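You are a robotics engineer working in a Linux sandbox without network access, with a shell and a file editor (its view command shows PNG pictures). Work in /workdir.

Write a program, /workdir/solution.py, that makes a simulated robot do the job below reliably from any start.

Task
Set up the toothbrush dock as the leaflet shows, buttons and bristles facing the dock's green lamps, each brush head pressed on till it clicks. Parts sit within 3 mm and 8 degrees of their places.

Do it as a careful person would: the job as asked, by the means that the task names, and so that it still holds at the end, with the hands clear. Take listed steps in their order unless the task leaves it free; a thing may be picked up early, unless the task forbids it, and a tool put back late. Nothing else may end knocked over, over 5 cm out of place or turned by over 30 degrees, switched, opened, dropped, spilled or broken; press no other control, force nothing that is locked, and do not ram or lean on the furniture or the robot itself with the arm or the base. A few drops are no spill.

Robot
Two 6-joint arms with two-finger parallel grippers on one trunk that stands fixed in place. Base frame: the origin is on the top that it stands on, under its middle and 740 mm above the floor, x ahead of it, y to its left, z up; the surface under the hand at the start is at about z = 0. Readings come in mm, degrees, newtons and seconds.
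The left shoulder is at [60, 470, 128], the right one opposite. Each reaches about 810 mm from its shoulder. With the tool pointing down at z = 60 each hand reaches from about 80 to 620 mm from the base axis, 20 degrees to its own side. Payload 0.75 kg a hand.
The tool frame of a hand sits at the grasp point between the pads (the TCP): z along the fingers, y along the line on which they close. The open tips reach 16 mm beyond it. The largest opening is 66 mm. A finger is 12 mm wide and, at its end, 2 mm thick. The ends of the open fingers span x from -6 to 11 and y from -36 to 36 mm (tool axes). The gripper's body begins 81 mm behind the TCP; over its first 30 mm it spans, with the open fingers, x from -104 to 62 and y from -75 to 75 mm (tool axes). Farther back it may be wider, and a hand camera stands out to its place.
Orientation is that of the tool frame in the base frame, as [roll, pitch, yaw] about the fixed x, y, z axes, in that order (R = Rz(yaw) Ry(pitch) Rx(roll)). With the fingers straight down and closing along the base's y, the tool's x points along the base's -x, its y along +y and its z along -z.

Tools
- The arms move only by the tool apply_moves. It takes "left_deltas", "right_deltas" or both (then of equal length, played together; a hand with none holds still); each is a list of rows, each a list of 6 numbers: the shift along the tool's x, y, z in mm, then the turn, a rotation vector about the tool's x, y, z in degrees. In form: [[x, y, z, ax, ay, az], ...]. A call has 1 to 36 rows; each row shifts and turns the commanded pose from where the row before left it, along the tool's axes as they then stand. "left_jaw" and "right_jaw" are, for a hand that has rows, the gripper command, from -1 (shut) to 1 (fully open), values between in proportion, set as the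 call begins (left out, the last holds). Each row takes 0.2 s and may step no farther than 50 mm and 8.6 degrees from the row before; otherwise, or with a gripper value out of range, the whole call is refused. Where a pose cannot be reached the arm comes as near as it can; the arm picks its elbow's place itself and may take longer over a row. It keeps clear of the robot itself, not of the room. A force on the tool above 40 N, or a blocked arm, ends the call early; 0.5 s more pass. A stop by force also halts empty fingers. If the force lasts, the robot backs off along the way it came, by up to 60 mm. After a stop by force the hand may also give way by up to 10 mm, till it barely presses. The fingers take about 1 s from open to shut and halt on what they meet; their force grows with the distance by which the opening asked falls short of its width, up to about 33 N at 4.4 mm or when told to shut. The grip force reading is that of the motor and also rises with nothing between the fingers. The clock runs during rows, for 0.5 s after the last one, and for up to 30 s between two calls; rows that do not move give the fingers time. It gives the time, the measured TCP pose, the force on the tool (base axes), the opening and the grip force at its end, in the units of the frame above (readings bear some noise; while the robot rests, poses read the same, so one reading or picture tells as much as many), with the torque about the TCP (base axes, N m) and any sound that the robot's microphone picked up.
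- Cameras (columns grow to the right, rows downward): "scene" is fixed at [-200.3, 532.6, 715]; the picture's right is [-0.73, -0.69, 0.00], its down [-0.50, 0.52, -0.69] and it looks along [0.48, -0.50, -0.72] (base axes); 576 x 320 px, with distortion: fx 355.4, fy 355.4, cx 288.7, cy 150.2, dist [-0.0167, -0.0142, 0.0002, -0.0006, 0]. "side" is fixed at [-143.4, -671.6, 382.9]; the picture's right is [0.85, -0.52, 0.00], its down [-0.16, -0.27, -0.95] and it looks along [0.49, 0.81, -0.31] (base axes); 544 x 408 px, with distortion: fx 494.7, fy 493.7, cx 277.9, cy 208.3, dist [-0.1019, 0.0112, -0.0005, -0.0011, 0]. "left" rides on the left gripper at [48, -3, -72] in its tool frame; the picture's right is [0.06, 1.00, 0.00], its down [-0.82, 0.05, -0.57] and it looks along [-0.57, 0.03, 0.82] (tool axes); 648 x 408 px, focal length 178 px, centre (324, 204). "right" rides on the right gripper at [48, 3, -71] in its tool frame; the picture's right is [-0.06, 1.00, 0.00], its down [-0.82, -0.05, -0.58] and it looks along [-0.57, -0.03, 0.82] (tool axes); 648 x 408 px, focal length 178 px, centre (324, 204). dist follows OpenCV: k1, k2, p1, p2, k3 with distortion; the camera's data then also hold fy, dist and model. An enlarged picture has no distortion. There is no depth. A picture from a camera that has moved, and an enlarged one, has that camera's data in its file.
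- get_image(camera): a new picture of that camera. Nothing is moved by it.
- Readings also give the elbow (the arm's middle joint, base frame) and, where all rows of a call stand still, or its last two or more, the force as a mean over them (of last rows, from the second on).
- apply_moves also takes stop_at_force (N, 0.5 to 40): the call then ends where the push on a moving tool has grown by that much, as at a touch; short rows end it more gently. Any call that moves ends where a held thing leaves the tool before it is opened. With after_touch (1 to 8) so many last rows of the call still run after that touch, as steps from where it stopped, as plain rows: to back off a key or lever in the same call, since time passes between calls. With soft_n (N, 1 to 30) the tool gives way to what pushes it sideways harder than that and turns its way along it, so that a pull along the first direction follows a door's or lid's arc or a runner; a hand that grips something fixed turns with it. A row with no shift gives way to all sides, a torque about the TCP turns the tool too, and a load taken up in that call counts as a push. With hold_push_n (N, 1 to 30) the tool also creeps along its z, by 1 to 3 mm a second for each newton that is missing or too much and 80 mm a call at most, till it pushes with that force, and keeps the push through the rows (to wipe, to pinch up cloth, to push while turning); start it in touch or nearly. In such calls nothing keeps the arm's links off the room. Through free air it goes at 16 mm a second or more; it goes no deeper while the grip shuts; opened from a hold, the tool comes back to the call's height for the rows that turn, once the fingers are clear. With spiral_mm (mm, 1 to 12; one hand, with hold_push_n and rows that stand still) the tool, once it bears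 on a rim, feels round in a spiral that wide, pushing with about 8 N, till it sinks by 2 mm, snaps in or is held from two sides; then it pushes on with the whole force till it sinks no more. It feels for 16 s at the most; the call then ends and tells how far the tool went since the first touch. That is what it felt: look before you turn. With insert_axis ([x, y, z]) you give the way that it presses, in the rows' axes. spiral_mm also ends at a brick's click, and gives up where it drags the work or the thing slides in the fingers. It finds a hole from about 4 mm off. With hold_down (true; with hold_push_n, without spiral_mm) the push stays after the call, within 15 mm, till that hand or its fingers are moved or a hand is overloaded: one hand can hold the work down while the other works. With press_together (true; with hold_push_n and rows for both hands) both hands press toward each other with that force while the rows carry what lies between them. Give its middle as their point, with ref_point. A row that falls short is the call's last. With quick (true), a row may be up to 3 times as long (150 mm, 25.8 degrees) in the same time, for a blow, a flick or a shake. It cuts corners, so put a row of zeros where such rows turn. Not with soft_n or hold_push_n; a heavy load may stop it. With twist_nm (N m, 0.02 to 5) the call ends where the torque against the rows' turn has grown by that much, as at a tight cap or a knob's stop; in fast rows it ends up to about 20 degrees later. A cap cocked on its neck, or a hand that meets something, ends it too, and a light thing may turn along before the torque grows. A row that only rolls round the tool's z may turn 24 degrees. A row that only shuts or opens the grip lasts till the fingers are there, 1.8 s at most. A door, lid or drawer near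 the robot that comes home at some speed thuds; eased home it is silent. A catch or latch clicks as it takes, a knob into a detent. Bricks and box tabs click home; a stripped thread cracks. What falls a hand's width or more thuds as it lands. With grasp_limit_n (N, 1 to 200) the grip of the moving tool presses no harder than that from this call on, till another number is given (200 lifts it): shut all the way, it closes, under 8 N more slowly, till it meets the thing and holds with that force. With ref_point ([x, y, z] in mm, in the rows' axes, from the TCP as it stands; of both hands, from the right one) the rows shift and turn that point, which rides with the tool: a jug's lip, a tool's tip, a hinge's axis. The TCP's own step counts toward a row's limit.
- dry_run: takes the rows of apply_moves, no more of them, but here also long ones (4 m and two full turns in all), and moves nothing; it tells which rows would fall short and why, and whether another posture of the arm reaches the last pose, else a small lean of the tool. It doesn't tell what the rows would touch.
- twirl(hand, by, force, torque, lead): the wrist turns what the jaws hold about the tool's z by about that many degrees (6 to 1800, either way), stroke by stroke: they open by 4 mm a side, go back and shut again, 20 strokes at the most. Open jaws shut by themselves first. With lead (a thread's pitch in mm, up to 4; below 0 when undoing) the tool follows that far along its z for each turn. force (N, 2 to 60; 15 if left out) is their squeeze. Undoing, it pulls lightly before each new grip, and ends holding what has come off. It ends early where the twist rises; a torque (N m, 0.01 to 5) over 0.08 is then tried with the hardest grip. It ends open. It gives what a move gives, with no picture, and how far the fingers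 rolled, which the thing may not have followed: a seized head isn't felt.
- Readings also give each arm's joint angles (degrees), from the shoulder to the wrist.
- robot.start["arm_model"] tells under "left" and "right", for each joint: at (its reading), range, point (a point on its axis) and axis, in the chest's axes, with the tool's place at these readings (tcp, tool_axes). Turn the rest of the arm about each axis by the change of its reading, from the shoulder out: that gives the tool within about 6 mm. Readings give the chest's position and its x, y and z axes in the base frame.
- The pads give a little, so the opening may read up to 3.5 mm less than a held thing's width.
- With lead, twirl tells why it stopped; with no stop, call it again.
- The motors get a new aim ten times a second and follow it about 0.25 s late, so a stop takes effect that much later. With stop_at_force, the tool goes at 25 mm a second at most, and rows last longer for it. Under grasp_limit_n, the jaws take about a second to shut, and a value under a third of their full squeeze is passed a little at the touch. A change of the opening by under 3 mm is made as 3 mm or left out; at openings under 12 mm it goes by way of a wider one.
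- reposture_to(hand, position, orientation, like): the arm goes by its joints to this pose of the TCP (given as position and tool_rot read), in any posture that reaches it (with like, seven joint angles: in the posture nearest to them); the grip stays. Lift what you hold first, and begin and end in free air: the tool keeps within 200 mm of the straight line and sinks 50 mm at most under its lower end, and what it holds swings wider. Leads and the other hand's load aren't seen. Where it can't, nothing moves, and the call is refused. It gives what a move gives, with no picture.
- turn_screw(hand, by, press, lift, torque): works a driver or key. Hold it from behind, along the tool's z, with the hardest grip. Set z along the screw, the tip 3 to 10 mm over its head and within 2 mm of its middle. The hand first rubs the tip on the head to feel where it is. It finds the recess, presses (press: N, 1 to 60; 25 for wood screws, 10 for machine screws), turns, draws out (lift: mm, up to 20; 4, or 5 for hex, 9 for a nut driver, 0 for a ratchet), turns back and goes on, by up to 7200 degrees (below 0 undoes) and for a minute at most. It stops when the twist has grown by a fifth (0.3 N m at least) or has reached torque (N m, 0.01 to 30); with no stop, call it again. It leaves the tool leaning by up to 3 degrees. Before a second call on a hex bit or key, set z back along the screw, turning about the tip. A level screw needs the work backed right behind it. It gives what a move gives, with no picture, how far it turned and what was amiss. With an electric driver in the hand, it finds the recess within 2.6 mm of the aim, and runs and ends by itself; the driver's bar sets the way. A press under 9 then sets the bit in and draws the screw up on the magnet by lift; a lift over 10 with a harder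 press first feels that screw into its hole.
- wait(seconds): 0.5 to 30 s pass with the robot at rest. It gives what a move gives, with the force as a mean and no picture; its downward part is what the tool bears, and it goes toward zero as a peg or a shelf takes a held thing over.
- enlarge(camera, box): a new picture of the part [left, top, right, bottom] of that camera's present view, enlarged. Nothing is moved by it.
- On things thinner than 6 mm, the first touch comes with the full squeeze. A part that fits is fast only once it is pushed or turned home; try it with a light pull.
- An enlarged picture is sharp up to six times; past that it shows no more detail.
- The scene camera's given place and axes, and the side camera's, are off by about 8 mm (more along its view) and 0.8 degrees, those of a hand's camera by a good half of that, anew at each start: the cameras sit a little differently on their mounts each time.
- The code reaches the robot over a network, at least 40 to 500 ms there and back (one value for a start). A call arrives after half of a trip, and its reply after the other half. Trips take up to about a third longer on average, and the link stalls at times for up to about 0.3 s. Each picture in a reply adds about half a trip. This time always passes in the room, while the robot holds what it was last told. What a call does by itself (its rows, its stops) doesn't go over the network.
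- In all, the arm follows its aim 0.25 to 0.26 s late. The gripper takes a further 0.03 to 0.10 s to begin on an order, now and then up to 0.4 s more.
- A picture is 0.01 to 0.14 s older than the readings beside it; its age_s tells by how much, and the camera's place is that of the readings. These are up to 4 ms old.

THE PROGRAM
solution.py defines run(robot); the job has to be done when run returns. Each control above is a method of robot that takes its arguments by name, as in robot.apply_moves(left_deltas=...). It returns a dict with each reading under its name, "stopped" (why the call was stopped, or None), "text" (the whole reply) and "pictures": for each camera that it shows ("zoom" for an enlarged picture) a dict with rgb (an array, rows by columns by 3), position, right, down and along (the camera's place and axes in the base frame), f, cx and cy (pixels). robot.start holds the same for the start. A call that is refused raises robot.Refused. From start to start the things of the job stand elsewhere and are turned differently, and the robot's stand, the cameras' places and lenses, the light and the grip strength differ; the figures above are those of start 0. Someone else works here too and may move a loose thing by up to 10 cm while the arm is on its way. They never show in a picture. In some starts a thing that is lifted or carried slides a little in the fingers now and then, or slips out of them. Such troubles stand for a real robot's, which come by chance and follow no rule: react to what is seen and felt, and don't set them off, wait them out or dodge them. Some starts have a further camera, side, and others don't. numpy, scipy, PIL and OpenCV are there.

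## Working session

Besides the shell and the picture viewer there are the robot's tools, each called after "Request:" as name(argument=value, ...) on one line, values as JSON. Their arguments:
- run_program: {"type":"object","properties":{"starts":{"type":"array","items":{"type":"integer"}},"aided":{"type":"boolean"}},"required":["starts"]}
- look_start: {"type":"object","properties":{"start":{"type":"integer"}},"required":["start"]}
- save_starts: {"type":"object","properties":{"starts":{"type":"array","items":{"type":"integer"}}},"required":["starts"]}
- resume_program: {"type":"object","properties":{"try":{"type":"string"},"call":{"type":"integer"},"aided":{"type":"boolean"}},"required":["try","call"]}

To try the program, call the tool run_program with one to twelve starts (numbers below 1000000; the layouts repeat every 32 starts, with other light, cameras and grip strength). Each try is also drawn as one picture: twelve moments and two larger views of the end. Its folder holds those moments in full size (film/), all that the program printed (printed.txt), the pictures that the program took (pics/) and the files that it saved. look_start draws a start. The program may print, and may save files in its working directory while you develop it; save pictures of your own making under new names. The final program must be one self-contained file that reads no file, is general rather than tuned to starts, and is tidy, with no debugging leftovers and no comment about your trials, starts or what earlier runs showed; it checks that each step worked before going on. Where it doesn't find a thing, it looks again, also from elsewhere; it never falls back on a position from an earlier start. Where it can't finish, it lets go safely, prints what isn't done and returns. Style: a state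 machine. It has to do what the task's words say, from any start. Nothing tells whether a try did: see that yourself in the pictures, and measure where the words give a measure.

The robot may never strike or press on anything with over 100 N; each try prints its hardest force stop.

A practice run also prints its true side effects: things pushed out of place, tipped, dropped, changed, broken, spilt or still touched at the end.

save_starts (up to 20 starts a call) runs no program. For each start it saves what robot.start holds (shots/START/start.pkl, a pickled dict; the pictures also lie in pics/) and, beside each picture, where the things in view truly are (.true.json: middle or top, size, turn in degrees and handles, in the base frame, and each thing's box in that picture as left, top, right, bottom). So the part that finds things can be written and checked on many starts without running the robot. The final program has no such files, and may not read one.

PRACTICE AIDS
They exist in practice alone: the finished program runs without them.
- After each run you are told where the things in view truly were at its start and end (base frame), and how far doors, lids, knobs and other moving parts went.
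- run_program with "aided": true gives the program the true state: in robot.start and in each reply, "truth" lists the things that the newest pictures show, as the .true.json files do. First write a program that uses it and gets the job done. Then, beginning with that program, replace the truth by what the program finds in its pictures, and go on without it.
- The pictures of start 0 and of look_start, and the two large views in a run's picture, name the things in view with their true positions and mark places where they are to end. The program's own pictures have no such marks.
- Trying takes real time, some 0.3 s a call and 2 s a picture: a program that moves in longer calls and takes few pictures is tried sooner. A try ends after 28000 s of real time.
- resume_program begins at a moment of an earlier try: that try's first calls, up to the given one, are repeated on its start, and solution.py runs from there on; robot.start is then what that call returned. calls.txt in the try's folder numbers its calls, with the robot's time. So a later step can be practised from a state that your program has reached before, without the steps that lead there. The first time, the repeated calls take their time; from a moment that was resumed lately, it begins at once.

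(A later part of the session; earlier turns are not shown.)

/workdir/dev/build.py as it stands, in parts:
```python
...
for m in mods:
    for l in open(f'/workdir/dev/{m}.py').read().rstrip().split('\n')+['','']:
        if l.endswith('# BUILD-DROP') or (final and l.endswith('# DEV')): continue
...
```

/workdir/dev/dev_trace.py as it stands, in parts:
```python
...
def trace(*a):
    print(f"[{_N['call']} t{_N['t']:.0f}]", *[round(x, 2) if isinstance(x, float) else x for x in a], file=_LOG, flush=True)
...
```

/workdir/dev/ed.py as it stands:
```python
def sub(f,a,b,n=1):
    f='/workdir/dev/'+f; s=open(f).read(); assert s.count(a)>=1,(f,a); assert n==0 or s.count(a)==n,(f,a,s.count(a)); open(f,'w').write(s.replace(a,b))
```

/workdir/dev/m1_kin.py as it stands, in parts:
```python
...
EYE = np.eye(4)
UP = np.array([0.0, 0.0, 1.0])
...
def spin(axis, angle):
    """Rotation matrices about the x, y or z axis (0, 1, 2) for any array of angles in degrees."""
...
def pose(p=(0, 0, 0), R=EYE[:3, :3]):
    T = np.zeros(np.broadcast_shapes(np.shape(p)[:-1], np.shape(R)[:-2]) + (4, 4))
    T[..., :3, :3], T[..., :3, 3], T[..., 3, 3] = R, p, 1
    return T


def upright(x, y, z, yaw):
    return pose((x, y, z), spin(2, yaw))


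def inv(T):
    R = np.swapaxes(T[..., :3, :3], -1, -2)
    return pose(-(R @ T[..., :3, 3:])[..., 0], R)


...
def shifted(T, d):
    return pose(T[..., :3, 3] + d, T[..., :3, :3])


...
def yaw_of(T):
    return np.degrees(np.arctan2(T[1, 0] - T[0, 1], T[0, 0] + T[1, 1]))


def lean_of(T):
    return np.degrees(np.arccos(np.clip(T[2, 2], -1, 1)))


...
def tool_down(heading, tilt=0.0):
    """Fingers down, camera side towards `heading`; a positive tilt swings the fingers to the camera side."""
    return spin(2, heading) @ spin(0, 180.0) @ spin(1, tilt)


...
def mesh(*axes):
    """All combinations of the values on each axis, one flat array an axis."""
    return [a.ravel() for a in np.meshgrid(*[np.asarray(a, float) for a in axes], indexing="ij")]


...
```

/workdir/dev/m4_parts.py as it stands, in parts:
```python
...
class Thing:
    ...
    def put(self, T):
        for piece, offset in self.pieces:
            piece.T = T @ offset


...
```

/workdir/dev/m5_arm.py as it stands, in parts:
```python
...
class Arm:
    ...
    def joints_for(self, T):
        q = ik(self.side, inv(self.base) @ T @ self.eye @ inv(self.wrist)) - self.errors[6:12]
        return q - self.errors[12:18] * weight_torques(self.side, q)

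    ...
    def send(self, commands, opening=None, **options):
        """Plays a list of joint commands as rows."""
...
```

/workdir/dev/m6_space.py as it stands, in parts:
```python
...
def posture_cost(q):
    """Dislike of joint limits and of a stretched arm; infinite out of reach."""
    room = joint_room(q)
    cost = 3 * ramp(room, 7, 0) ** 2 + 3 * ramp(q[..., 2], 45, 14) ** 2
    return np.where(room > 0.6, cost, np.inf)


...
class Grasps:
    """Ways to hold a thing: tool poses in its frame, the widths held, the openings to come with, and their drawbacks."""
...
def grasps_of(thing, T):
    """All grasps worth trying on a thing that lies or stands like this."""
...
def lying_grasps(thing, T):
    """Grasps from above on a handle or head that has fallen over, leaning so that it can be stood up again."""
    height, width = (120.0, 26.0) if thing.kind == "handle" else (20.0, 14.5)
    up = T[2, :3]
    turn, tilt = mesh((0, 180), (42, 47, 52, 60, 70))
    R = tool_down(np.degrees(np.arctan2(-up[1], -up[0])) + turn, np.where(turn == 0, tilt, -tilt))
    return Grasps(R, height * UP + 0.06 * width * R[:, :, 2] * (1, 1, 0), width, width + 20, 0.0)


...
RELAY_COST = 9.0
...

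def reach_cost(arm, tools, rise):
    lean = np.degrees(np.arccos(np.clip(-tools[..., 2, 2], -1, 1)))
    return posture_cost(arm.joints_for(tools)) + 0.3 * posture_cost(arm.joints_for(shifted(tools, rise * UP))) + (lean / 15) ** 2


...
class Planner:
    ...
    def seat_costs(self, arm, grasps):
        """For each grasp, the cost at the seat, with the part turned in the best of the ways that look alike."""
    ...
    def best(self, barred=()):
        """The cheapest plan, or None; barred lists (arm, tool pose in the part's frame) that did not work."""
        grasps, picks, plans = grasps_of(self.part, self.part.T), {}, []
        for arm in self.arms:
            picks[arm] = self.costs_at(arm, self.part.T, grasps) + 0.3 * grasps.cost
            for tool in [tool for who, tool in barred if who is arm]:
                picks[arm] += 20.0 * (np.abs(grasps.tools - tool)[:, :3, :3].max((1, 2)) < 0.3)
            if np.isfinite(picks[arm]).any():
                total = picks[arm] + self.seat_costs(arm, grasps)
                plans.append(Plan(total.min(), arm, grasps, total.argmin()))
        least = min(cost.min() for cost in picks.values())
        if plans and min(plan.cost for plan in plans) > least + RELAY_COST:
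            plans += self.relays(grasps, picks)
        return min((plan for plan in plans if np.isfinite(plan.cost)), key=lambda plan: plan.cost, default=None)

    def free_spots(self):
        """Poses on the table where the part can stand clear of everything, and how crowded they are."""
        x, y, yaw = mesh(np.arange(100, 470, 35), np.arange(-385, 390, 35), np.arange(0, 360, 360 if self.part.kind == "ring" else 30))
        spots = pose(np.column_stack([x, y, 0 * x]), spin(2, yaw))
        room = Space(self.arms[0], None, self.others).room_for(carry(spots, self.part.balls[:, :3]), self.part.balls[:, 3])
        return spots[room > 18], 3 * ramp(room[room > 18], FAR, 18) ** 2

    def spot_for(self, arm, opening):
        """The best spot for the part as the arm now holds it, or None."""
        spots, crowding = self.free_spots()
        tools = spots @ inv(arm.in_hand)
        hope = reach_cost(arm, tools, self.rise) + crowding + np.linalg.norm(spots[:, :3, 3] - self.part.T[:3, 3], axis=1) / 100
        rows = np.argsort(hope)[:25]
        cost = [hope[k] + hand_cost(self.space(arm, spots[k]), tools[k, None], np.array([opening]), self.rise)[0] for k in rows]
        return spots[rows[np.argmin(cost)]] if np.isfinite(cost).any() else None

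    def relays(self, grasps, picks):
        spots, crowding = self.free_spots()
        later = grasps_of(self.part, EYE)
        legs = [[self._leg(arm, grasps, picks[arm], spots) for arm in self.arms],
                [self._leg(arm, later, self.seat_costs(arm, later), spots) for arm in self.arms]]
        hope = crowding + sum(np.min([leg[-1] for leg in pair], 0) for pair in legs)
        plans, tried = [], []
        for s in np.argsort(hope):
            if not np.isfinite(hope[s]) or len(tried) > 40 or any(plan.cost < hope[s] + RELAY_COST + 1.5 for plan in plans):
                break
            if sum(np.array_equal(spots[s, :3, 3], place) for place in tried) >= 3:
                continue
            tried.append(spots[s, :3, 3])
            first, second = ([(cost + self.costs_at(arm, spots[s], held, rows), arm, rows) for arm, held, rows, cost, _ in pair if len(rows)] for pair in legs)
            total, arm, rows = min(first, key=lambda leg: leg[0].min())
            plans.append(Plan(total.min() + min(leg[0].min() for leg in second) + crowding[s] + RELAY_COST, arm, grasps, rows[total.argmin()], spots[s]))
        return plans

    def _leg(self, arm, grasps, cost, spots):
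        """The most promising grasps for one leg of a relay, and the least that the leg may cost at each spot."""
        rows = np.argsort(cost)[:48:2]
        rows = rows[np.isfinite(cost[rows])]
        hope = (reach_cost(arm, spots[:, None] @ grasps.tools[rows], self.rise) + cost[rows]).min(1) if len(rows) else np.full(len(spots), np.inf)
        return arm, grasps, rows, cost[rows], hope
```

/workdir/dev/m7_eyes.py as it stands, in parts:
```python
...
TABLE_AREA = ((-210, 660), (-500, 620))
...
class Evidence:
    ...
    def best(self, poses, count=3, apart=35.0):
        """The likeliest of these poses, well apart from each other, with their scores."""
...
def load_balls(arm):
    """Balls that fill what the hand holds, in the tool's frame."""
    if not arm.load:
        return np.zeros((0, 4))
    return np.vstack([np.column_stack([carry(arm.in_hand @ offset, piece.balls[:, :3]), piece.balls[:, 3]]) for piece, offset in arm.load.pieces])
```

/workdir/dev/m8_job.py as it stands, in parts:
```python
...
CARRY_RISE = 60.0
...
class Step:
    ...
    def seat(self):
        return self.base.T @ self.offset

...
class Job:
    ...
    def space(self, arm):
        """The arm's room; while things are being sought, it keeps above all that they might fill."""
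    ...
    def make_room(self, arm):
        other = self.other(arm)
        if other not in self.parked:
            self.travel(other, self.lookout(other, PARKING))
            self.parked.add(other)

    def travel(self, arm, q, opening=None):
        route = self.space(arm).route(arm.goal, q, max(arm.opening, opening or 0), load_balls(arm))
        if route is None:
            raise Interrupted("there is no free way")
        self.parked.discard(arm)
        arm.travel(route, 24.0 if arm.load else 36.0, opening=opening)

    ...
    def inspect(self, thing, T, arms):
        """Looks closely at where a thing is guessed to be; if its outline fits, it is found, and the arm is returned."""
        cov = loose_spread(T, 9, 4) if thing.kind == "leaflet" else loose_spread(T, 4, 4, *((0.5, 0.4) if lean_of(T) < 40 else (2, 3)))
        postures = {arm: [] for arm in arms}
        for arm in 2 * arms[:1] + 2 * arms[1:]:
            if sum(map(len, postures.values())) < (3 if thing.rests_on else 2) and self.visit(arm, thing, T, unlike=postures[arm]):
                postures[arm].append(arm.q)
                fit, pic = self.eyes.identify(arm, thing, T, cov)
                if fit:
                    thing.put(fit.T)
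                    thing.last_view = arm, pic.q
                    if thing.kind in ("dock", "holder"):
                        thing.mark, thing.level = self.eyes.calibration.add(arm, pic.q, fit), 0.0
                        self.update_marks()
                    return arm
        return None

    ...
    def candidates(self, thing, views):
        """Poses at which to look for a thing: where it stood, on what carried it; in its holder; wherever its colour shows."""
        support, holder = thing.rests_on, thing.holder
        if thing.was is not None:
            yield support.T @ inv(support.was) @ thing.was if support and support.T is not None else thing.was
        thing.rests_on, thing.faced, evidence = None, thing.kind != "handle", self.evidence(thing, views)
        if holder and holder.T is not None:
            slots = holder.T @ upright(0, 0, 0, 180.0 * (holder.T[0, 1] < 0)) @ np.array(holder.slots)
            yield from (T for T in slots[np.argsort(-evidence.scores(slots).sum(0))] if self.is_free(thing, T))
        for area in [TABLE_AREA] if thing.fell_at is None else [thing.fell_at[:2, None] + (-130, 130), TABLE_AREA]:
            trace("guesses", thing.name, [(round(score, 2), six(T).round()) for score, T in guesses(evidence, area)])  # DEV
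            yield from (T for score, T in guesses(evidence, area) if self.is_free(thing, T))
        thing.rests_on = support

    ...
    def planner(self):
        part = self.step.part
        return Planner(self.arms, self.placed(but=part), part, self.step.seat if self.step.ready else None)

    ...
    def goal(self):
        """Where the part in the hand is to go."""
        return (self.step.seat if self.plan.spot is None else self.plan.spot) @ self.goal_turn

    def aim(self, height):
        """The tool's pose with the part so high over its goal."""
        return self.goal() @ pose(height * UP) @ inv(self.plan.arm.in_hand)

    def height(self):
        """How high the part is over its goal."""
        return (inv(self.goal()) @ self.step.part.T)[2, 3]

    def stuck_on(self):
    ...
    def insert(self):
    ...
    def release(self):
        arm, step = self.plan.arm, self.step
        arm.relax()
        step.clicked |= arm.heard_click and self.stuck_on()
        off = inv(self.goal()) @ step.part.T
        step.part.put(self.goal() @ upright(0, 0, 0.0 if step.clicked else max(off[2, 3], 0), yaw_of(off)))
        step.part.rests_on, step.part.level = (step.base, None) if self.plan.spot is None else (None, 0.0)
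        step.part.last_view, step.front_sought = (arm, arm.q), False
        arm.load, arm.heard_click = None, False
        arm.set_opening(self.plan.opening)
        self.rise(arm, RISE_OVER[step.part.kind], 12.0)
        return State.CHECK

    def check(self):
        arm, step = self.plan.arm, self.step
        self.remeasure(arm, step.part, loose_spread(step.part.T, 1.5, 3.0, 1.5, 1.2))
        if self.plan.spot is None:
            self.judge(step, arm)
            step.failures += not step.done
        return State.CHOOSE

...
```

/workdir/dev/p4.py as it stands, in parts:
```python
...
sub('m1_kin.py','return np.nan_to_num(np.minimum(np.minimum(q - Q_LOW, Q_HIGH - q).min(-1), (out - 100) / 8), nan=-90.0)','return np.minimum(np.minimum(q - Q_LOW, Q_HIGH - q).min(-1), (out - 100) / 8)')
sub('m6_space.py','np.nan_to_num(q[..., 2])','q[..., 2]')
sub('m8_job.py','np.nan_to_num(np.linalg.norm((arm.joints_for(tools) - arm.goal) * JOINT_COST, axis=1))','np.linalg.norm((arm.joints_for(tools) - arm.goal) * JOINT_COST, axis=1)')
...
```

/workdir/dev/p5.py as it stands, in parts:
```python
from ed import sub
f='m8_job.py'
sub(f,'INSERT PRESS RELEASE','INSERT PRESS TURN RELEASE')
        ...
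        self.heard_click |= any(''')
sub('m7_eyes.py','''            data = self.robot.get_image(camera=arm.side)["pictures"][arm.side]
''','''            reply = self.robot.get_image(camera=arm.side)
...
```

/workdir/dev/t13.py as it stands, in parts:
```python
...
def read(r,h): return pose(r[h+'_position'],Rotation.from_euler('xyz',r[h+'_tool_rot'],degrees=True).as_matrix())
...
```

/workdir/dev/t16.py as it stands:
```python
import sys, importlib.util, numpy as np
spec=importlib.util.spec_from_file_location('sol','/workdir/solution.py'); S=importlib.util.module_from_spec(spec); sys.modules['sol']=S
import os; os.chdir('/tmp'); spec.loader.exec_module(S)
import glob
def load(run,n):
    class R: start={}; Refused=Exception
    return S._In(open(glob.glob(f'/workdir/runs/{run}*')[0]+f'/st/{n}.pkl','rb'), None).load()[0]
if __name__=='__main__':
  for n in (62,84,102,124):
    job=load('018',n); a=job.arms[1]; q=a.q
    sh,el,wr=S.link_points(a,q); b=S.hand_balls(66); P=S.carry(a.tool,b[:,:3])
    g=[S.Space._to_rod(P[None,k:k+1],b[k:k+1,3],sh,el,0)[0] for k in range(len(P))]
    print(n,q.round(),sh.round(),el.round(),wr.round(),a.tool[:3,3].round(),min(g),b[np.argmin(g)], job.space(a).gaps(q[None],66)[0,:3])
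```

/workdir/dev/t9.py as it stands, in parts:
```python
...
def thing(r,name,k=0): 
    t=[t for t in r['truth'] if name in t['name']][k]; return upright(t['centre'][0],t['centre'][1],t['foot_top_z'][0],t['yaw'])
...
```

```bash
cd /workdir/dev && grep -v "resid\|errors\|settle" /workdir/runs/026_start11/log.txt | grep -v "  survey" | cut -c1-250 | head -90
```

```text
[459 t729] STATE RECOVER brush head 3 real 4 cpu 0
[460 t731]    mv l 5 [333. 179. 263.] err [-26.51  24.21 -34.2   32.01 -15.58 155.79] cmd [-26.51  24.21 -34.2   32.01 -15.58 155.79] q [-39.  15.  66. -17. 106. -67.] F [ 2. -1.  2.] w 35.8  
[461 t732]    mv l 2 [331. 180. 267.] err [-26.74  27.83 -42.23  32.59 -10.88 156.74] cmd [-26.71  28.58 -42.61  32.87 -10.5  156.9 ] q [-39.  14.  66. -17. 106. -67.] F [ 1. -2.  1.] w 35.8  
[461 t732] STATE SURVEY brush head 3 real 6 cpu 0
[462 t733]    mv l 27 [362. 185. 318.] err [-10.96 -27.46  35.85  21.35 -18.22  16.82] cmd [-10.86 -28.21  36.23  21.07 -17.84  16.66] q [-36.  25.  39. -20. 122. -65.] F [-6.  3. -7.] w 65.9  left hand out of reach, approached as far as the arm can:
[462 t733] TEXT left hand out of reach, approached as far as the arm can: row 2 (row 2: joint 5 at its end (1 is at the shoulder); short by 6.0 mm and 0.0 degrees)
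[462 t733] INTERRUPTED a pose was out of reach
[462 t733] STATE RECOVER brush head 3 real 6 cpu 0
[462 t733] STATE SURVEY brush head 3 real 6 cpu 0
[463 t735]    mv l 5 [284. 237. 326.] err [-0.2   0.11  1.08  0.23 -3.31 -1.25] cmd [-0.3  -0.64  1.46  0.51 -3.69 -1.09] q [-46.  -2.  73.   1. 108. -47.] F [ 2. -3.  2.] w 65.9  
[465 t736]    mv l 5 [224. 272. 307.] err [ 0.11  0.07  0.16 -0.3  -0.79  0.12] cmd [ 0.21 -0.68  0.54 -0.58 -0.41  0.28] q [-39.  -6.  86. -17. 117. -47.] F [ 1. -2.  1.] w 65.9  
[467 t739]    mv l 7 [330. 239. 316.] err [ 0.04 -0.56 -0.01  0.12 -0.31 -0.31] cmd [-0.06  0.19 -0.39  0.4  -0.69 -0.15] q [-46.  -4.  79.  11.  93. -46.] F [-2.  2. -1.] w 65.9  
[469 t741]    mv l 10 [247. 470. 301.] err [-0.98  0.68 -0.23  0.99 -0.06 -0.55] cmd [-0.88 -0.07  0.15  0.71  0.32 -0.39] q [  0. -30. 104.   1. 103.  -2.] F [2. 1. 1.] w 65.9  
[470 t744]    mv r 9 [ 289. -228.  315.] err [-0.41 -0.66 -0.28  0.05 -0.23 -0.12] cmd [-0.31  0.09 -0.66  0.33  0.15  0.04] q [ 46.  -1.  75.   1. 106.  47.] F [-2. -2. -2.] w 65.8  
[472 t745]    mv r 5 [ 223. -271.  306.] err [-0.24  0.01  0.    0.06 -0.51  0.1 ] cmd [-0.34 -0.74  0.38  0.34 -0.13 -0.06] q [ 38.  -6.  86.  20. 119.  45.] F [1. 0. 1.] w 65.8  
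[474 t747]    mv r 7 [ 333. -238.  314.] err [ 0.06 -0.91 -0.13  0.05  0.11  0.22] cmd [ 0.16 -0.16 -0.51 -0.23 -0.27  0.06] q [45. -4. 79. -9. 94. 45.] F [-1. -1. -0.] w 65.8  
[475 t747] guesses brush head 3 [(0.24, array([455.,   4.,   8., -90.,  -8.,   8.])), (0.09, array([ 401.,  126.,    8.,   -0., -127.,  127.]))]
[476 t750]    mv r 9 [ 248. -470.  301.] err [ 0.26  0.19 -0.02 -0.36 -0.47  0.38] cmd [ 0.16 -0.56  0.36 -0.08 -0.09  0.22] q [ -1. -30. 104.   2. 105.   1.] F [1. 1. 2.] w 65.8  
[477 t754]    mv l 13 [454. 165. 223.] err [ 0.24 -0.8  -0.66 -0.14  0.16  0.16] cmd [ 0.14 -0.05 -1.04  0.14 -0.22  0.  ] q [-40.  21.  62.   7.  83. -48.] F [-3.  3. -2.] w 65.9  
[478 t754]  fit 1001 brush head 3 l share 0.00 n 0 miss 9.00 sur 0.0 f 1066 moved [ 0.  0.  0. -0.  0. -0.] true [363.0, 61.0, 215.0] 100 tilt=0 foot_top_z=[177.0, 254.0]
[479 t761]    mv l 29 [418. 227. 203.] err [ 0.07 -0.71 -0.09 -0.07 -0.37  0.13] cmd [ 0.17 -1.46  0.29 -0.35  0.01  0.29] q [-32.  14.  76.  -5.  85. 157.] F [ 3. -2.  0.] w 65.9  
[480 t761]  fit 1002 brush head 3 l share 0.00 n 0 miss 9.00 sur 0.0 f 972 moved [ -0.37  -0.    -0.15   0.08  -0.13 -60.  ] true [363.0, 61.0, 215.0] 100 tilt=0 foot_top_z=[177.0, 254.0]
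[481 t768]    mv l 28 [409. 246. 150.] err [-0.07 -0.65  0.07 -0.29 -0.24 -0.08] cmd [-0.17 -1.4   0.45 -0.01 -0.62 -0.24] q [-32.   4. 101.  -1.  58. -28.] F [ 3. -2.  0.] w 65.9  
[482 t768]  fit 1003 brush head 3 l share 0.89 n 8 miss 0.59 sur 1.0 f 943 moved [ 24.57  -0.09   0.13   0.14 -10.66   0.26] true [363.0, 61.0, 215.0] 100 tilt=0 foot_top_z=[177.0, 254.0]
[483 t774]    mv l 24 [396. 207. 223.] err [ 0.09 -0.98  0.14 -0.17 -0.45  0.23] cmd [ 0.19 -0.23 -0.24 -0.45 -0.07  0.39] q [-28.  25.  60. -22. 108. 126.] F [-4.  2. -2.] w 65.9  
[484 t774]  fit 1004 brush head 3 l share 0.84 n 16 miss 0.44 sur 1.2 f 824 moved [  20.58   -0.49   17.22    9.95   -3.95 -112.7 ] true [363.0, 61.0, 215.0] 100 tilt=0 foot_top_z=[177.0, 254.0]
[484 t774] guesses brush head 3 [(0.34, array([382., 132.,  24.,   0.,   0.,   0.])), (0.23, array([ -36.,  282.,    8.,   -0., -127.,  127.])), (0.17, array([457.,   3.,   8., -90.,  -8.,   8.])), (0.15, array([409.,  57.,   8., -90.,  -8.,   8.]))]
[485 t776]    mv l 4 [370. 271. 199.] err [ 0.02 -0.58 -0.07 -0.29  0.23  0.02] cmd [ 0.12 -1.33  0.31 -0.01 -0.15  0.18] q [-26.  14.  81. -12. 100. 144.] F [ 3. -1.  0.] w 65.9  
[486 t776]  fit 1005 brush head 3 l share 0.33 n 39 miss 0.74 sur 3.1 f 704 moved [  3.54 -13.41   2.68   1.24   0.65  91.97] true [351.0, 119.0, 216.0] 102 tilt=0 foot_top_z=[177.0, 254.0]
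[487 t785]    mv l 34 [413. 202. 221.] err [ 0.02 -0.56 -0.25  0.01  0.23  0.03] cmd [-0.08 -1.31  0.13 -0.27 -0.15 -0.13] q [-29.  10.  81. -18.  78. -87.] F [ 3. -2.  2.] w 65.9  
[488 t785]  fit 1006 brush head 3 l share 0.48 n 50 miss 0.68 sur 2.3 f 967 moved [-7.66 16.05 -0.82  1.39  1.47 52.57] true [351.0, 119.0, 216.0] 102 tilt=0 foot_top_z=[177.0, 254.0]
[489 t788]    mv l 12 [117. 260. 154.] err [ 0.31  0.05  0.02 -0.16  0.3   0.34] cmd [ 0.21 -0.7   0.4  -0.44 -0.08  0.5 ] q [-55. -11. 122. -21.  89. -59.] F [ 2. -1.  0.] w 65.9  heard: thud, thud
[489 t788] TEXT heard: thud, thud
[490 t788]  fit 1007 brush head 3 l share 0.27 n 33 miss 0.57 sur 1.9 f 978 moved [ 6.83 -2.18  0.77  4.52  4.24 57.21] true [351.0, 119.0, 216.0] 102 tilt=0 foot_top_z=[177.0, 254.0]
[491 t796]    mv l 31 [110. 348. 307.] err [ 0.37  0.37 -0.25 -0.35 -0.1   0.35] cmd [ 0.27 -0.38 -0.63 -0.07  0.28  0.51] q [-56. -33. 105.  -8. 117. 139.] F [-0.  1. -1.] w 65.9  
[492 t796]  fit 1008 brush head 3 l share 0.35 n 43 miss 0.74 sur 2.6 f 1071 moved [   5.47   -5.91    8.44   -1.33    5.34 -135.44] true [351.0, 119.0, 216.0] 102 tilt=0 foot_top_z=[177.0, 254.0]
[493 t802]    mv l 24 [457. 133. 214.] err [ 0.09 -0.96 -0.26 -0.08 -0.09  0.39] cmd [ 0.19 -0.21 -0.64 -0.36 -0.47  0.23] q [-35.  21.  67. -13.  72.  15.] F [-3.  2. -1.] w 65.9  
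[494 t802]  fit 1009 brush head 3 l share 0.25 n 28 miss 0.59 sur 1.5 f 793 moved [  -2.73   -2.45   19.9    17.18    5.85 -165.24] true [422.0, 115.0, 7.0] 114 tilt=91 foot_top_z=[-1.0, 16.0]
[495 t809]    mv l 28 [439. 208. 191.] err [ 0.04 -0.72 -0.05 -0.25  0.02 -0.34] cmd [ 0.14 -1.47  0.33  0.03 -0.36 -0.5 ] q [ -30.    7.   90.  -11.   60. -163.] F [ 4. -3. -0.] w 65.9  
[496 t809]  fit 1010 brush head 3 l share 0.24 n 25 miss 0.46 sur 0.9 f 723 moved [ -8.07  -0.16  19.83 -11.65  -7.25 110.61] true [422.0, 115.0, 7.0] 114 tilt=91 foot_top_z=[-1.0, 16.0]
[497 t812]    mv l 8 [415. 233. 223.] err [ 0.11 -0.84 -0.23 -0.08 -0.3   0.14] cmd [ 0.21 -0.09 -0.61 -0.36  0.08  0.3 ] q [ -23.    9.   83.  -23.   81. -110.] F [-2.  1. -1.] w 65.9  
[498 t812]  fit 1011 brush head 3 l share 0.98 n 122 miss 0.30 sur 2.2 f 763 moved [ 22.73   0.96  19.75  13.58  -7.63 -91.18] true [422.0, 115.0, 7.0] 114 tilt=91 foot_top_z=[-1.0, 16.0]
[498 t812] STATE CHOOSE brush head 3 real 46 cpu 9
[498 t812] LOST brush head 3
[498 t812] STATE RECOVER brush head 3 real 46 cpu 9
[499 t815]    mv l 9 [417. 234. 310.] err [-0.06 -0.98  0.   -0.15 -0.47  0.12] cmd [-0.08 -0.23 -0.38 -0.43 -0.09 -0.04] q [ -23.   12.   62.  -23.   98. -117.] F [-4.  2. -2.] w 65.9  
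[499 t815] STATE SURVEY brush head 3 real 47 cpu 9
[500 t818]    mv l 14 [291. 231. 318.] err [-0.17 -0.46  0.14 -0.08 -0.5  -0.17] cmd [-0.27 -1.21  0.52  0.2  -0.12 -0.01] q [-46.  -2.  74.   1. 105. -48.] F [ 2. -3.  2.] w 65.9  
[502 t820]    mv l 5 [225. 270. 305.] err [-0.06 -0.12 -0.01  0.09 -0.17  0.14] cmd [ 0.04 -0.87  0.37 -0.19  0.21  0.3 ] q [-39.  -6.  86. -17. 117. -47.] F [ 2. -2.  1.] w 65.9  
[504 t822]    mv l 7 [332. 239. 315.] err [-0.21 -0.91  0.23  0.26 -0.34 -0.23] cmd [-0.31 -0.16 -0.15  0.54 -0.72 -0.07] q [-46.  -4.  79.  11.  93. -46.] F [-1.  3. -3.] w 65.9  
[506 t825]    mv l 10 [248. 470. 300.] err [-0.23  0.5  -0.29  0.37 -0.04 -0.43] cmd [-0.13 -0.25  0.09  0.09  0.34 -0.27] q [ -1. -30. 104.   1. 103.  -2.] F [ 2. -1.  2.] w 65.9  
[507 t827]    mv r 9 [ 290. -229.  315.] err [-0.03 -0.82 -0.07 -0.26 -0.55 -0.03] cmd [ 0.07 -0.07 -0.45  0.02 -0.17  0.13] q [ 45.  -1.  75.   2. 107.  47.] F [-2. -2. -2.] w 65.8  
[509 t829]    mv r 5 [ 224. -270.  305.] err [-0.07 -0.06  0.08 -0.05 -0.29  0.2 ] cmd [-0.17 -0.81  0.46  0.23  0.09  0.04] q [ 38.  -6.  86.  20. 119.  45.] F [2. 2. 2.] w 65.8  
[511 t831]    mv r 7 [ 333. -239.  315.] err [ 0.24 -0.9   0.06  0.01 -0.17  0.13] cmd [ 0.34 -0.15 -0.32 -0.27 -0.55 -0.03] q [45. -4. 79. -9. 95. 45.] F [-1. -2. -1.] w 65.8  
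[513 t834]    mv r 9 [ 248. -468.  299.] err [-0.3   0.18 -0.23 -0.25 -0.24 -0.14] cmd [-0.4  -0.57  0.15  0.03  0.14 -0.3 ] q [ -0. -30. 104.   2. 105.   1.] F [1. 1. 1.] w 65.8  
[514 t836]    mv l 10 [404. 240. 171.] err [ 0.22 -0.72 -0.44 -0.31  0.19  0.29] cmd [ 0.12  0.03 -0.82 -0.03 -0.19  0.13] q [-34.   8.  90.   2.  73. -42.] F [-3.  2. -0.] w 65.9  
[515 t836]  fit 1012 brush head 3 l share 0.99 n 120 miss 0.30 sur 1.1 f 1046 moved [ 1.96  0.35 -0.09  0.91 -2.87  1.18] true [422.0, 115.0, 7.0] 114 tilt=91 foot_top_z=[-1.0, 16.0]
[515 t836] STATE CHOOSE brush head 3 real 57 cpu 10
[515 t836] LOST brush head 3
[515 t836] STATE RECOVER brush head 3 real 57 cpu 10
[516 t839]    mv l 9 [405. 240. 262.] err [ 0.14 -0.95  0.08 -0.28 -0.66 -0.19] cmd [ 0.04 -0.2  -0.3  -0.04 -0.28 -0.03] q [-34.   9.  72.   2.  92. -41.] F [-3.  2. -2.] w 65.9  
[516 t839] STATE SURVEY brush head 3 real 58 cpu 10
[517 t841]    mv l 5 [290. 229. 318.] err [ 0.14 -0.57  0.33  0.12 -0.5   0.18] cmd [ 0.04 -1.32  0.71 -0.16 -0.12  0.02] q [-47.  -2.  74.   1. 105. -48.] F [ 2. -3.  2.] w 65.9  
[519 t843]    mv l 5 [225. 270. 304.] err [ 0.01 -0.14 -0.08 -0.02 -0.04 -0.24] cmd [ 0.11 -0.89  0.3  -0.3   0.34 -0.08] q [-39.  -6.  86. -17. 116. -47.] F [ 2. -2.  2.] w 65.9  
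[521 t845]    mv l 7 [332. 238. 315.] err [ 0.17 -0.86 -0.02 -0.35 -0.19 -0.05] cmd [ 0.07 -0.11 -0.4  -0.07 -0.57  0.11] q [-47.  -4.  79.  12.  93. -46.] F [-2.  1. -2.] w 65.9  
[523 t847]    mv l 10 [248. 469. 299.] err [-0.36  0.34 -0.4   0.59  0.03 -0.51] cmd [-0.26 -0.41 -0.02  0.31  0.41 -0.35] q [ -0. -30. 104.   1. 103.  -2.] F [2. 1. 1.] w 65.9  
[524 t850]    mv r 9 [ 290. -229.  315.] err [ 0.03 -0.64 -0.33 -0.32 -0.12 -0.08] cmd [ 0.13  0.11 -0.71 -0.04  0.26  0.08] q [ 45.  -1.  75.   2. 106.  47.] F [-2. -2. -2.] w 65.8  
[526 t851]    mv r 5 [ 224. -270.  305.] err [-0.12 -0.18  0.07  0.02 -0.33 -0.05] cmd [-0.22 -0.93  0.45  0.3   0.05 -0.21] q [ 38.  -6.  86.  20. 119.  45.] F [2. 1. 0.] w 65.8  
[528 t854]    mv r 7 [ 332. -238.  314.] err [ 0.03 -0.81 -0.23  0.02  0.14 -0.01] cmd [ 0.13 -0.06 -0.61 -0.26 -0.24 -0.17] q [45. -4. 79. -9. 94. 45.] F [-2. -1. -1.] w 65.8  
[530 t856]    mv r 9 [ 247. -469.  300.] err [ 0.11  0.48 -0.35 -0.36 -0.23  0.24] cmd [ 0.01 -0.27  0.03 -0.08  0.15  0.08] q [ -0. -30. 104.   2. 105.   1.] F [1. 0. 1.] w 65.8  
[531 t859]    mv l 12 [441. 212. 159.] err [ 0.23 -0.77 -0.38 -0.39  0.1   0.32] cmd [ 0.13 -0.02 -0.76 -0.11 -0.28  0.48] q [-35.   7.  98.   3.  50.   1.] F [-3.  1.  0.] w 65.9  
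[532 t859]  fit 1013 brush head 3 l share 0.99 n 125 miss 0.26 sur 0.2 f 574 moved [ 0.78 -0.5  -0.03 -0.4  -0.28  0.92] true [422.0, 115.0, 7.0] 114 tilt=91 foot_top_z=[-1.0, 16.0]
[532 t859] STATE CHOOSE brush head 3 real 67 cpu 11
[532 t859] STATE VERIFY  real 67 cpu 11
[533 t863]    mv l 13 [255. 182. 224.] err [-0.06 -0.88 -0.04 -0.18 -0.33  0.08] cmd [-0.16 -0.13  0.34  0.1   0.05 -0.08] q [-69.  -3.  98.  25.  83. -83.] F [ 0. -0.  0.] w 65.9  
[534 t863]  fit 1014 drip tray l share 0.99 n 165 miss 0.36 sur 1.0 f 664 moved [-1.14 -0.37  0.66  0.12  0.22 -0.05] true [349.0, 118.0, 32.0] -78 tilt=0 foot_top_z=[24.0, 40.0]
[535 t863]  fit 1015 dock l share 1.00 n 91 miss 0.16 sur 0.8 f 599 moved [-0.21  0.29  0.56 -0.05  0.27 -0.07] true [354.0, 120.0, 21.0] 102 tilt=0 foot_top_z=[0.0, 42.0]
[535 t863] judge drip tray [-0.72 -0.05  0.11  0.17 -0.05 -0.14] True 0.0
[536 t867]    mv l 15 [427. 182. 286.] err [-0.05 -1.67  1.05 -0.05 -1.07  0.18] cmd [ 0.05 -0.92  0.67 -0.33 -0.69  0.02] q [ -34.   29.   37.  -11.  112. -134.] F [-5.  3. -3.] w 65.9  
[537 t867]  fit 1016 black handle l share 0.94 n 189 miss 0.48 sur 0.9 f 1071 moved [-0.15  0.83 -0.53 -0.19 -0.12 -1.33] true [349.0, 119.0, 116.0] 102 tilt=0 foot_top_z=[28.0, 203.0]
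[537 t867] panel black handle True 0.97 3.0 0.97 True
[538 t867]  fit 1017 brush head 1 l share 0.97 n 91 miss 0.37 sur 1.1 f 933 moved [ 0.2  -1.08  0.6   0.12 -0.28  1.33] true [351.0, 119.0, 216.0] 102 tilt=0 foot_top_z=[177.0, 254.0]
[538 t867] judge brush head 1 [ 0.2  -1.08  1.12  0.31 -0.16  1.39] True 0.0
[539 t867]  fit 1018 dock l share 1.00 n 170 miss 0.11 sur 0.3 f 446 moved [-0.33 -0.13  0.13  0.01 -0.01  0.14] true [354.0, 120.0, 21.0] 102 tilt=0 foot_top_z=[0.0, 42.0]
[539 t867] judge black handle [-0.03 -0.23 -0.66 -0.2  -0.1  -1.29] True -0.6
[540 t869]    mv l 5 [424. 190. 316.] err [ 0.01 -0.83 -0.09 -0.47  0.1  -0.05] cmd [ 0.11 -1.58  0.29 -0.19 -0.28 -0.21] q [ -34.   18.   49.   -9.   99. -158.] F [ 3. -2.  2.] w 65.9  
[541 t869]  fit 1019 pink handle l share 0.97 n 245 miss 0.38 sur 0.9 f 1071 moved [0.19 0.1  0.5  0.03 0.01 1.72] true [361.0, 61.0, 116.0] 102 tilt=0 foot_top_z=[28.0, 203.0]
[541 t869] panel pink handle True 0.79 0.0 0.79 True
[542 t869]  fit 1020 brush head 2 l share 0.96 n 96 miss 0.30 sur 1.2 f 997 moved [ 0.57 -0.73  0.72  0.14 -0.17 -1.59] true [363.0, 61.0, 215.0] 100 tilt=0 foot_top_z=[177.0, 254.0]
[542 t869] judge brush head 2 [ 0.56 -0.74  0.22  0.12 -0.18 -2.53] True 0.0
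```

```bash
cd /workdir/runs && for d in 01[5-9]* 02[0-4]*; do [ -f $d/log.txt ] && awk -v d=$d '/STATE/{s=$4" "$5" "$6" "$7} /left the tool|fingers are empty/&&/INTERRUPTED/{print d, $1, s}' $d/log.txt; done | cut -c1-100; ls | tr '\n' ' '; cat 024_start11/calls.txt | sed -n 455,464p | cut -c1-200
```

```text
019_start0 [233 CARRY green ring real
021_start0 [92 CARRY drip tray real
021_start4 [287 CARRY orange ring real
021_start5 [223 CARRY yellow ring real
022_start0 [260 PICK orange ring real
023_start1 [90 CARRY drip tray real
023_start5 [91 PICK drip tray real
023_start5 [262 CARRY yellow ring real
023_start6 [121 CARRY drip tray real
024_start11 [459 CARRY brush head 3
024_start13 [89 CARRY drip tray real
003_start0 004_start19 004_start25 004_start27 004_start30 004_start4 004_start40 004_start57 004_start8 005_start0 006_start0 007_start15 007_start19 007_start6 008_start0 009_start0 010_start0 011_start0 012_start3 013_start0 014_start0 015_start0 016_start0 017_start0 018_start0 019_start0 020_start0 021_start0 021_start4 021_start5 021_start7 022_start0 022_start4 022_start5 022_start7 023_start1 023_start2 023_start5 023_start6 023_start8 023_start9 024_start10 024_start11 024_start12 024_start13 024_start8 024_start9 025_start11 026_start11 455 716.6 s enlarge
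456 718.7 s apply_moves
457 720.9 s apply_moves
458 721.0 s enlarge
459 724.0 s apply_moves
460 726.1 s apply_moves
461 727.1 s apply_moves
462 733.1 s apply_moves
463 733.2 s get_image
464 734.8 s apply_moves
```

```bash
cd /workdir/dev && sed -n 75,183p m1_kin.py
```

```text
    return np.concatenate([T[..., :3, 3], Rotation.from_matrix(T[..., :3, :3]).as_rotvec(degrees=True)], -1)


def yaw_of(T):
    return np.degrees(np.arctan2(T[1, 0] - T[0, 1], T[0, 0] + T[1, 1]))


def lean_of(T):
    return np.degrees(np.arccos(np.clip(T[2, 2], -1, 1)))


def swing(a, b):
    """Shortest rotation that takes direction a to direction b."""
    axis = np.cross(unit(a), unit(b))
    return rot(unit(axis) * np.degrees(np.arctan2(np.linalg.norm(axis), unit(a) @ unit(b))))


def tool_down(heading, tilt=0.0):
    """Fingers down, camera side towards `heading`; a positive tilt swings the fingers to the camera side."""
    return spin(2, heading) @ spin(0, 180.0) @ spin(1, tilt)


def adjoint(T):
    """Carries a small step given in the axes of T into the axes of the frame that T is given in."""
    R, (x, y, z) = T[:3, :3], T[:3, 3]
    A = np.zeros((6, 6))
    A[:3, :3] = A[3:, 3:] = R
    A[:3, 3:] = np.radians(np.array([[0, -z, y], [z, 0, -x], [-y, x, 0]]) @ R)
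    return A


def spread_of(*sigmas):
    return np.diag(np.square(np.array(sigmas, float)))


def moved_spread(T, cov):
    A = adjoint(T)
    return A @ cov @ A.T


def mesh(*axes):
    """All combinations of the values on each axis, one flat array an axis."""
    return [a.ravel() for a in np.meshgrid(*[np.asarray(a, float) for a in axes], indexing="ij")]


# ---------------------------------------------------------------- arm kinematics

SHOULDER = {"left": np.array([60.0, 470.0, 128.0]), "right": np.array([60.0, -470.0, 128.0])}
UPPER_ARM, ELBOW_OFFSET, FOREARM, HAND = 300.0, 59.55, 300.0, 199.7
Q_LOW = np.array([-76.0, -70.0, 14.0, -120.0, 14.0, -172.0])
Q_HIGH = np.array([76.0, 68.0, 160.0, 120.0, 124.0, 172.0])


def chain(side, q):
    """Tool pose, a point on each joint's axis, and the axes, for joint angles in degrees."""
    q = np.asarray(q, float)
    R, p = np.broadcast_to(np.eye(3), q.shape[:-1] + (3, 3)), np.broadcast_to(SHOULDER[side], q.shape[:-1] + (3,))
    points, axes = [], []
    links = ((0, 0, 0), (ELBOW_OFFSET, 0, UPPER_ARM), (0, 0, FOREARM), (0, 0, 0), (0, 0, 0), (0, 0, HAND))
    for joint, (axis, link) in enumerate(zip((2, 1, 1, 2, 1, 2), links)):
        points.append(p)
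        axes.append(R[..., axis])
        R = R @ spin(axis, q[..., joint])
        p = p + R @ np.array(link, float)
    return pose(p, R), np.stack(points, -2), np.stack(axes, -2)


def fk(side, q):
    return chain(side, q)[0]


def jacobian(side, q, point):
    """Shift (mm) and turn (degrees) of a point that rides on the tool, in base axes, per degree of each joint."""
    _, points, axes = chain(side, q)
    return np.vstack([np.radians(np.cross(axes, point - points)).T, axes.T])


def ik(side, T):
    """Joint angles with the elbow up and the wrist bent down; beyond the arm's length, the elbow comes out past its limit."""
    w = T[..., :3, 3] - HAND * T[..., :3, 2] - SHOULDER[side]
    upper = np.hypot(UPPER_ARM, ELBOW_OFFSET)
    span = np.clip(np.linalg.norm(w, axis=-1), 30, upper + FOREARM - 1e-6)
    slope = np.arctan2(np.hypot(w[..., 0], w[..., 1]), w[..., 2])
    first = slope - np.arccos((upper ** 2 + span ** 2 - FOREARM ** 2) / (2 * upper * span))
    second = slope + np.arccos((FOREARM ** 2 + span ** 2 - upper ** 2) / (2 * FOREARM * span))
    turn, lift = np.arctan2(w[..., 1], w[..., 0]), first - np.arctan2(ELBOW_OFFSET, UPPER_ARM)
    M = spin(1, -np.degrees(second)) @ spin(2, -np.degrees(turn)) @ T[..., :3, :3]
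    return np.degrees(np.stack([turn, lift, second - lift, np.arctan2(M[..., 1, 2], M[..., 0, 2]),
                                np.arccos(np.clip(M[..., 2, 2], -1, 1)), np.arctan2(M[..., 2, 1], -M[..., 2, 0])], -1))


def joint_room(q):
    """Degrees left to the nearest working limit of a joint, or till the wrist is too near the turret's axis."""
    lift, fore = np.radians(q[..., 1]), np.radians(q[..., 1] + q[..., 2])
    out = UPPER_ARM * np.sin(lift) + ELBOW_OFFSET * np.cos(lift) + FOREARM * np.sin(fore)
    return np.minimum(np.minimum(q - Q_LOW, Q_HIGH - q).min(-1), (out - 100) / 8)


def weight_torques(side, q):
    """Rough torque (N m) of the arm's own weight about each joint."""
    T, points, axes = chain(side, q)
    torque = np.zeros(np.shape(q))
    for mass, centre, joints in ((0.8, points[..., 1:3, :].mean(-2), 2), (0.7, points[..., 2:4, :].mean(-2), 3),
                                 (0.9, T[..., :3, 3] - 115 * T[..., :3, 2], 6)):
        lever = centre[..., None, :] - points[..., :joints, :]
        torque[..., :joints] += (np.cross(lever, -0.00981 * mass * UP) * axes[..., :joints, :]).sum(-1)
    return torque
```

```bash
cd /workdir/dev && cat > /tmp/e4.py <<'EOF'
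from ed import sub
sub('m1_kin.py','''def swing(a, b):''','''def lies(T):
    return lean_of(T) > 40


def swing(a, b):''')
import re
for f in ('m6_space.py','m7_eyes.py','m8_job.py'):
    s=open('/workdir/dev/'+f).read()
    s=re.sub(r'lean_of\(([\w.]+)\) > 40',r'lies(\1)',s)
    open('/workdir/dev/'+f,'w').write(s)
sub('m8_job.py','''*((0.5, 0.4) if lean_of(T) < 40 else (2, 3))''','''*((2, 3) if lies(T) else (0.5, 0.4))''')
sub('m6_space.py','''    """Grasps from above on a handle or head that has fallen over, leaning so that it can be stood up again."""
    height, width = (120.0, 26.0) if thing.kind == "handle" else (20.0, 14.5)
    up = T[2, :3]
    turn, tilt = mesh((0, 180), (42, 47, 52, 60, 70))
    R = tool_down(np.degrees(np.arctan2(-up[1], -up[0])) + turn, np.where(turn == 0, tilt, -tilt))
    return Grasps(R, height * UP + 0.06 * width * R[:, :, 2] * (1, 1, 0), width, width + 20, 0.0)
''','''    """Grasps from above on a handle or head that has fallen over: slanting ones to stand it up, steep ones to move it."""
    turn, tilt = mesh((0, 180), (37, 42, 47, 52, 60, 70, 80, 90, 100, 115))
    height, width = (np.where(tilt < 65, 120.0, 75.0), 26.5) if thing.kind == "handle" else (20.0, 14.5)
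    R = tool_down(np.degrees(np.arctan2(-T[2, 1], -T[2, 0])) + turn, np.where(turn == 0, tilt, -tilt))
    return Grasps(R, np.outer(height, UP) + 0.06 * width * R[:, :, 2] * (1, 1, 0), width, width + 18, 0.0)


def laid_flat(thing):
    """The pose in which a thing that has fallen over lies on the table, with its middle over the origin."""
    axis = thing.T[:3, 2]
    R = swing(axis, axis * (1, 1, 0)) @ thing.T[:3, :3]
    return pose(thing.size[0] / 2 * UP - R @ thing.middle, R)
''')
sub('m6_space.py','''            plans += self.relays(grasps, picks)
''','''            standing = grasps_of(self.part, EYE)
            seats = {arm: self.seat_costs(arm, standing) for arm in self.arms}
            plans += self.relays(grasps, picks, EYE, standing, seats)
            if lies(self.part.T):
                then = min(cost.min() for cost in seats.values()) + RELAY_COST + lean_cost(grasps.tools)
                plans += self.relays(grasps, picks, laid_flat(self.part), grasps, dict.fromkeys(self.arms, then))
''')
sub('m6_space.py','''def reach_cost(arm, tools, rise):
    lean = np.degrees(np.arccos(np.clip(-tools[..., 2, 2], -1, 1)))
    return posture_cost(arm.joints_for(tools)) + 0.3 * posture_cost(arm.joints_for(shifted(tools, rise * UP))) + (lean / 15) ** 2
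''','''def lean_cost(tools):
    return (np.degrees(np.arccos(np.clip(-tools[..., 2, 2], -1, 1))) / 15) ** 2


def reach_cost(arm, tools, rise):
    return posture_cost(arm.joints_for(tools)) + 0.3 * posture_cost(arm.joints_for(shifted(tools, rise * UP))) + lean_cost(tools)
''')
sub('m6_space.py','''    def free_spots(self):
        """Poses on the table where the part can stand clear of everything, and how crowded they are."""
''','''    def free_spots(self, rest):
        """Poses on the table where the part, in this way of resting, is clear of everything, and how crowded they are."""
''')
sub('m6_space.py','''        spots = pose(np.column_stack([x, y, 0 * x]), spin(2, yaw))
''','''        spots = pose(np.column_stack([x, y, 0 * x]), spin(2, yaw)) @ rest
''')
sub('m6_space.py','''        spots, crowding = self.free_spots()
        tools''','''        spots, crowding = self.free_spots(laid_flat(self.part) if lies(self.part.T) else EYE)
        tools''')
sub('m6_space.py','''    def relays(self, grasps, picks):
        spots, crowding = self.free_spots()
        later = grasps_of(self.part, EYE)
        legs = [[self._leg(arm, grasps, picks[arm], spots) for arm in self.arms],
                [self._leg(arm, later, self.seat_costs(arm, later), spots) for arm in self.arms]]
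''','''    def relays(self, grasps, picks, rest, later, later_costs):
        """Plans that put the part down on the way, given each arm's costs of taking it now and of going on with the later grasps."""
        spots, crowding = self.free_spots(rest)
        legs = [[self._leg(arm, held, costs[arm], spots) for arm in self.arms] for held, costs in ((grasps, picks), (later, later_costs))]
''')
sub('m6_space.py','''        rows = np.argsort(cost)[:48:2]
        rows = rows[np.isfinite(cost[rows])]
''','''        rows = np.argsort(cost)[:min(48, np.isfinite(cost).sum())]
        rows = rows[::1 + len(rows) // 25]
''')
sub('m8_job.py','''    def aim(self, height):
        """The tool's pose with the part so high over its goal."""
        return self.goal() @ pose(height * UP) @ inv(self.plan.arm.in_hand)

    def height(self):
        """How high the part is over its goal."""
        return (inv(self.goal()) @ self.step.part.T)[2, 3]
''','''    def upward(self):
        return self.step.seat[:3, 2] if self.plan.spot is None else UP

    def aim(self, height):
        """The tool's pose with the part so high over its goal."""
        return shifted(self.goal(), height * self.upward()) @ inv(self.plan.arm.in_hand)

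    def height(self):
        """How high the part is over its goal."""
        return (self.step.part.T - self.goal())[:3, 3] @ self.upward()
''')
sub('m8_job.py','''        off = inv(self.goal()) @ step.part.T
        step.part.put(self.goal() @ upright(0, 0, 0.0 if step.clicked else max(off[2, 3], 0), yaw_of(off)))
        step.part.rests_on, step.part.level = (step.base, None) if self.plan.spot is None else (None, 0.0)
''','''        height = 0.0 if step.clicked else max(self.height(), 0.0)
        step.part.put(shifted(self.goal(), height * self.upward()) @ upright(0, 0, 0, yaw_of(inv(self.goal()) @ step.part.T)))
        step.part.rests_on = step.base if self.plan.spot is None else None
        step.part.level = None if step.part.rests_on or lies(step.part.T) else 0.0
''')
sub('m8_job.py','''            step.failures += not step.done
''','''        step.failures += 0 if step.done else 1 if self.plan.spot is None else 0.5
''')
sub('m8_job.py','''        for area in [TABLE_AREA] if thing.fell_at is None else [thing.fell_at[:2, None] + (-130, 130), TABLE_AREA]:
''','''        last = thing.fell_at if thing.was is None else thing.was[:3, 3]
        for area in [TABLE_AREA] if last is None else [last[:2, None] + (-135, 135), TABLE_AREA]:
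''')
EOF
PYTHONPATH=. python3 /tmp/e4.py; grep -n "lies(" m*.py | cut -c1-200; cat > x4.py <<'EOF'
_DROPS = dict(DROPS)
_carry0 = Job.carry
def _drop_carry(self):
    name = self.step.part.name
    if name in _DROPS and self.plan.spot is None:
        share = _DROPS.pop(name); arm = self.plan.arm
        self.goal_turn = EYE
        self.make_room(arm)
        route = self.space(arm).route(arm.goal, arm.joints_for(self.aim(CARRY_RISE)), arm.opening, load_balls(arm))
        pts = np.vstack([np.linspace(a, b, 10)[1:] for a, b in zip([arm.goal] + route, route)])
        arm.travel(list(pts[:max(1, int(share * len(pts)))]), 24.0)
        trace('FORCED DROP', name, arm.load.T[:3, 3])
        arm.send([arm.command] * 3, 66.0); arm.send([arm.command] * 7, 0.0)
    return _carry0(self)
Job.carry = _drop_carry
EOF
echo 'DROPS = {"black handle": 0.4, "teal handle": 0.15, "brush head 1": 0.3, "brush head 2": 0.6, "brush head 3": 0.1}' > x4a.py; python3 build.py x4a.py x4.py
cat > /tmp/t40.py <<'EOF'
import sys; sys.path.insert(0,'/workdir/dev')
from t16 import *
import time
job=load('026',498); job.step=job.steps[-1]; t=time.time(); p=job.planner().best(); print(time.time()-t)
if p:
    T=job.step.part.T@p.tool; print(p.cost,p.arm.side,180-S.lean_of(T),p.arm.joints_for(T).round(), None if p.spot is None else p.spot.round(2))
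EOF
cp /tmp/t40.py t40.py; python3 t40.py
```

```text
m1_kin.py:86:def lies(T):
m6_space.py:166:    if thing.kind != "ring" and lies(T):
m6_space.py:275:            if lies(self.part.T):
m6_space.py:289:        spots, crowding = self.free_spots(laid_flat(self.part) if lies(self.part.T) else EYE)
m7_eyes.py:96:        return self.propped(poses) if lies(rest) else shifted(poses, np.outer(self.ground(poses[:, :3, 3]), UP))
m7_eyes.py:304:        yaws = (-12, -8, -4, 0, 4, 8, 12) if thing.kind != "ring" and (thing.size[0] > 100 or lies(T)) else [0]
m8_job.py:227:        cov = loose_spread(T, 9, 4) if thing.kind == "leaflet" else loose_spread(T, 4, 4, *((2, 3) if lies(T) else (0.5, 0.4)))
m8_job.py:391:                if not (step.part.faced or step.front_sought or lies(step.part.T)):
m8_job.py:601:        step.part.level = None if step.part.rests_on or lies(step.part.T) else 0.0
2399 lines
0.004823446273803711
```

```bash
cd /workdir/dev && cat > /tmp/e5.py <<'EOF'
from ed import sub
sub('m6_space.py','''    turn, tilt = mesh((0, 180), (37, 42, 47, 52, 60, 70, 80, 90, 100, 115))
    height, width = (np.where(tilt < 65, 120.0, 75.0), 26.5) if thing.kind == "handle" else (20.0, 14.5)
    R = tool_down(np.degrees(np.arctan2(-T[2, 1], -T[2, 0])) + turn, np.where(turn == 0, tilt, -tilt))
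    return Grasps(R, np.outer(height, UP) + 0.06 * width * R[:, :, 2] * (1, 1, 0), width, width + 18, 0.0)
''','''    turn, tilt, roll = mesh((0, 180), (37, 42, 47, 52, 60, 70, 80, 90, 100, 115, 130), (0, -11, 11, -22, 22))
    height, width = (np.where(tilt < 65, 120.0, 75.0), 26.5) if thing.kind == "handle" else (np.full(len(tilt), 20.0), 14.5)
    R = tool_down(np.degrees(np.arctan2(-T[2, 1], -T[2, 0])) + turn + roll, np.where(turn == 0, tilt, -tilt))
    opening = width + np.where(roll == 0, 18.0, 10.0)
    depth = np.minimum(0.06 * width, width / 2 - 4.5 - opening / 2 * np.abs(np.sin(np.radians(roll))))   # of the pads, past the axis
    return Grasps(R, np.outer(height, UP) + depth[:, None] * R[:, :, 2] * (1, 1, 0), width, opening, (roll / 7) ** 2)
''')
EOF
PYTHONPATH=. python3 /tmp/e5.py; python3 build.py x4a.py x4.py; python3 t40.py
```

```text
2401 lines
1.6055700778961182
30.252170812383543 left 35.89248928188272 [-37.  27. 101. -46.  31.  60.] None
```

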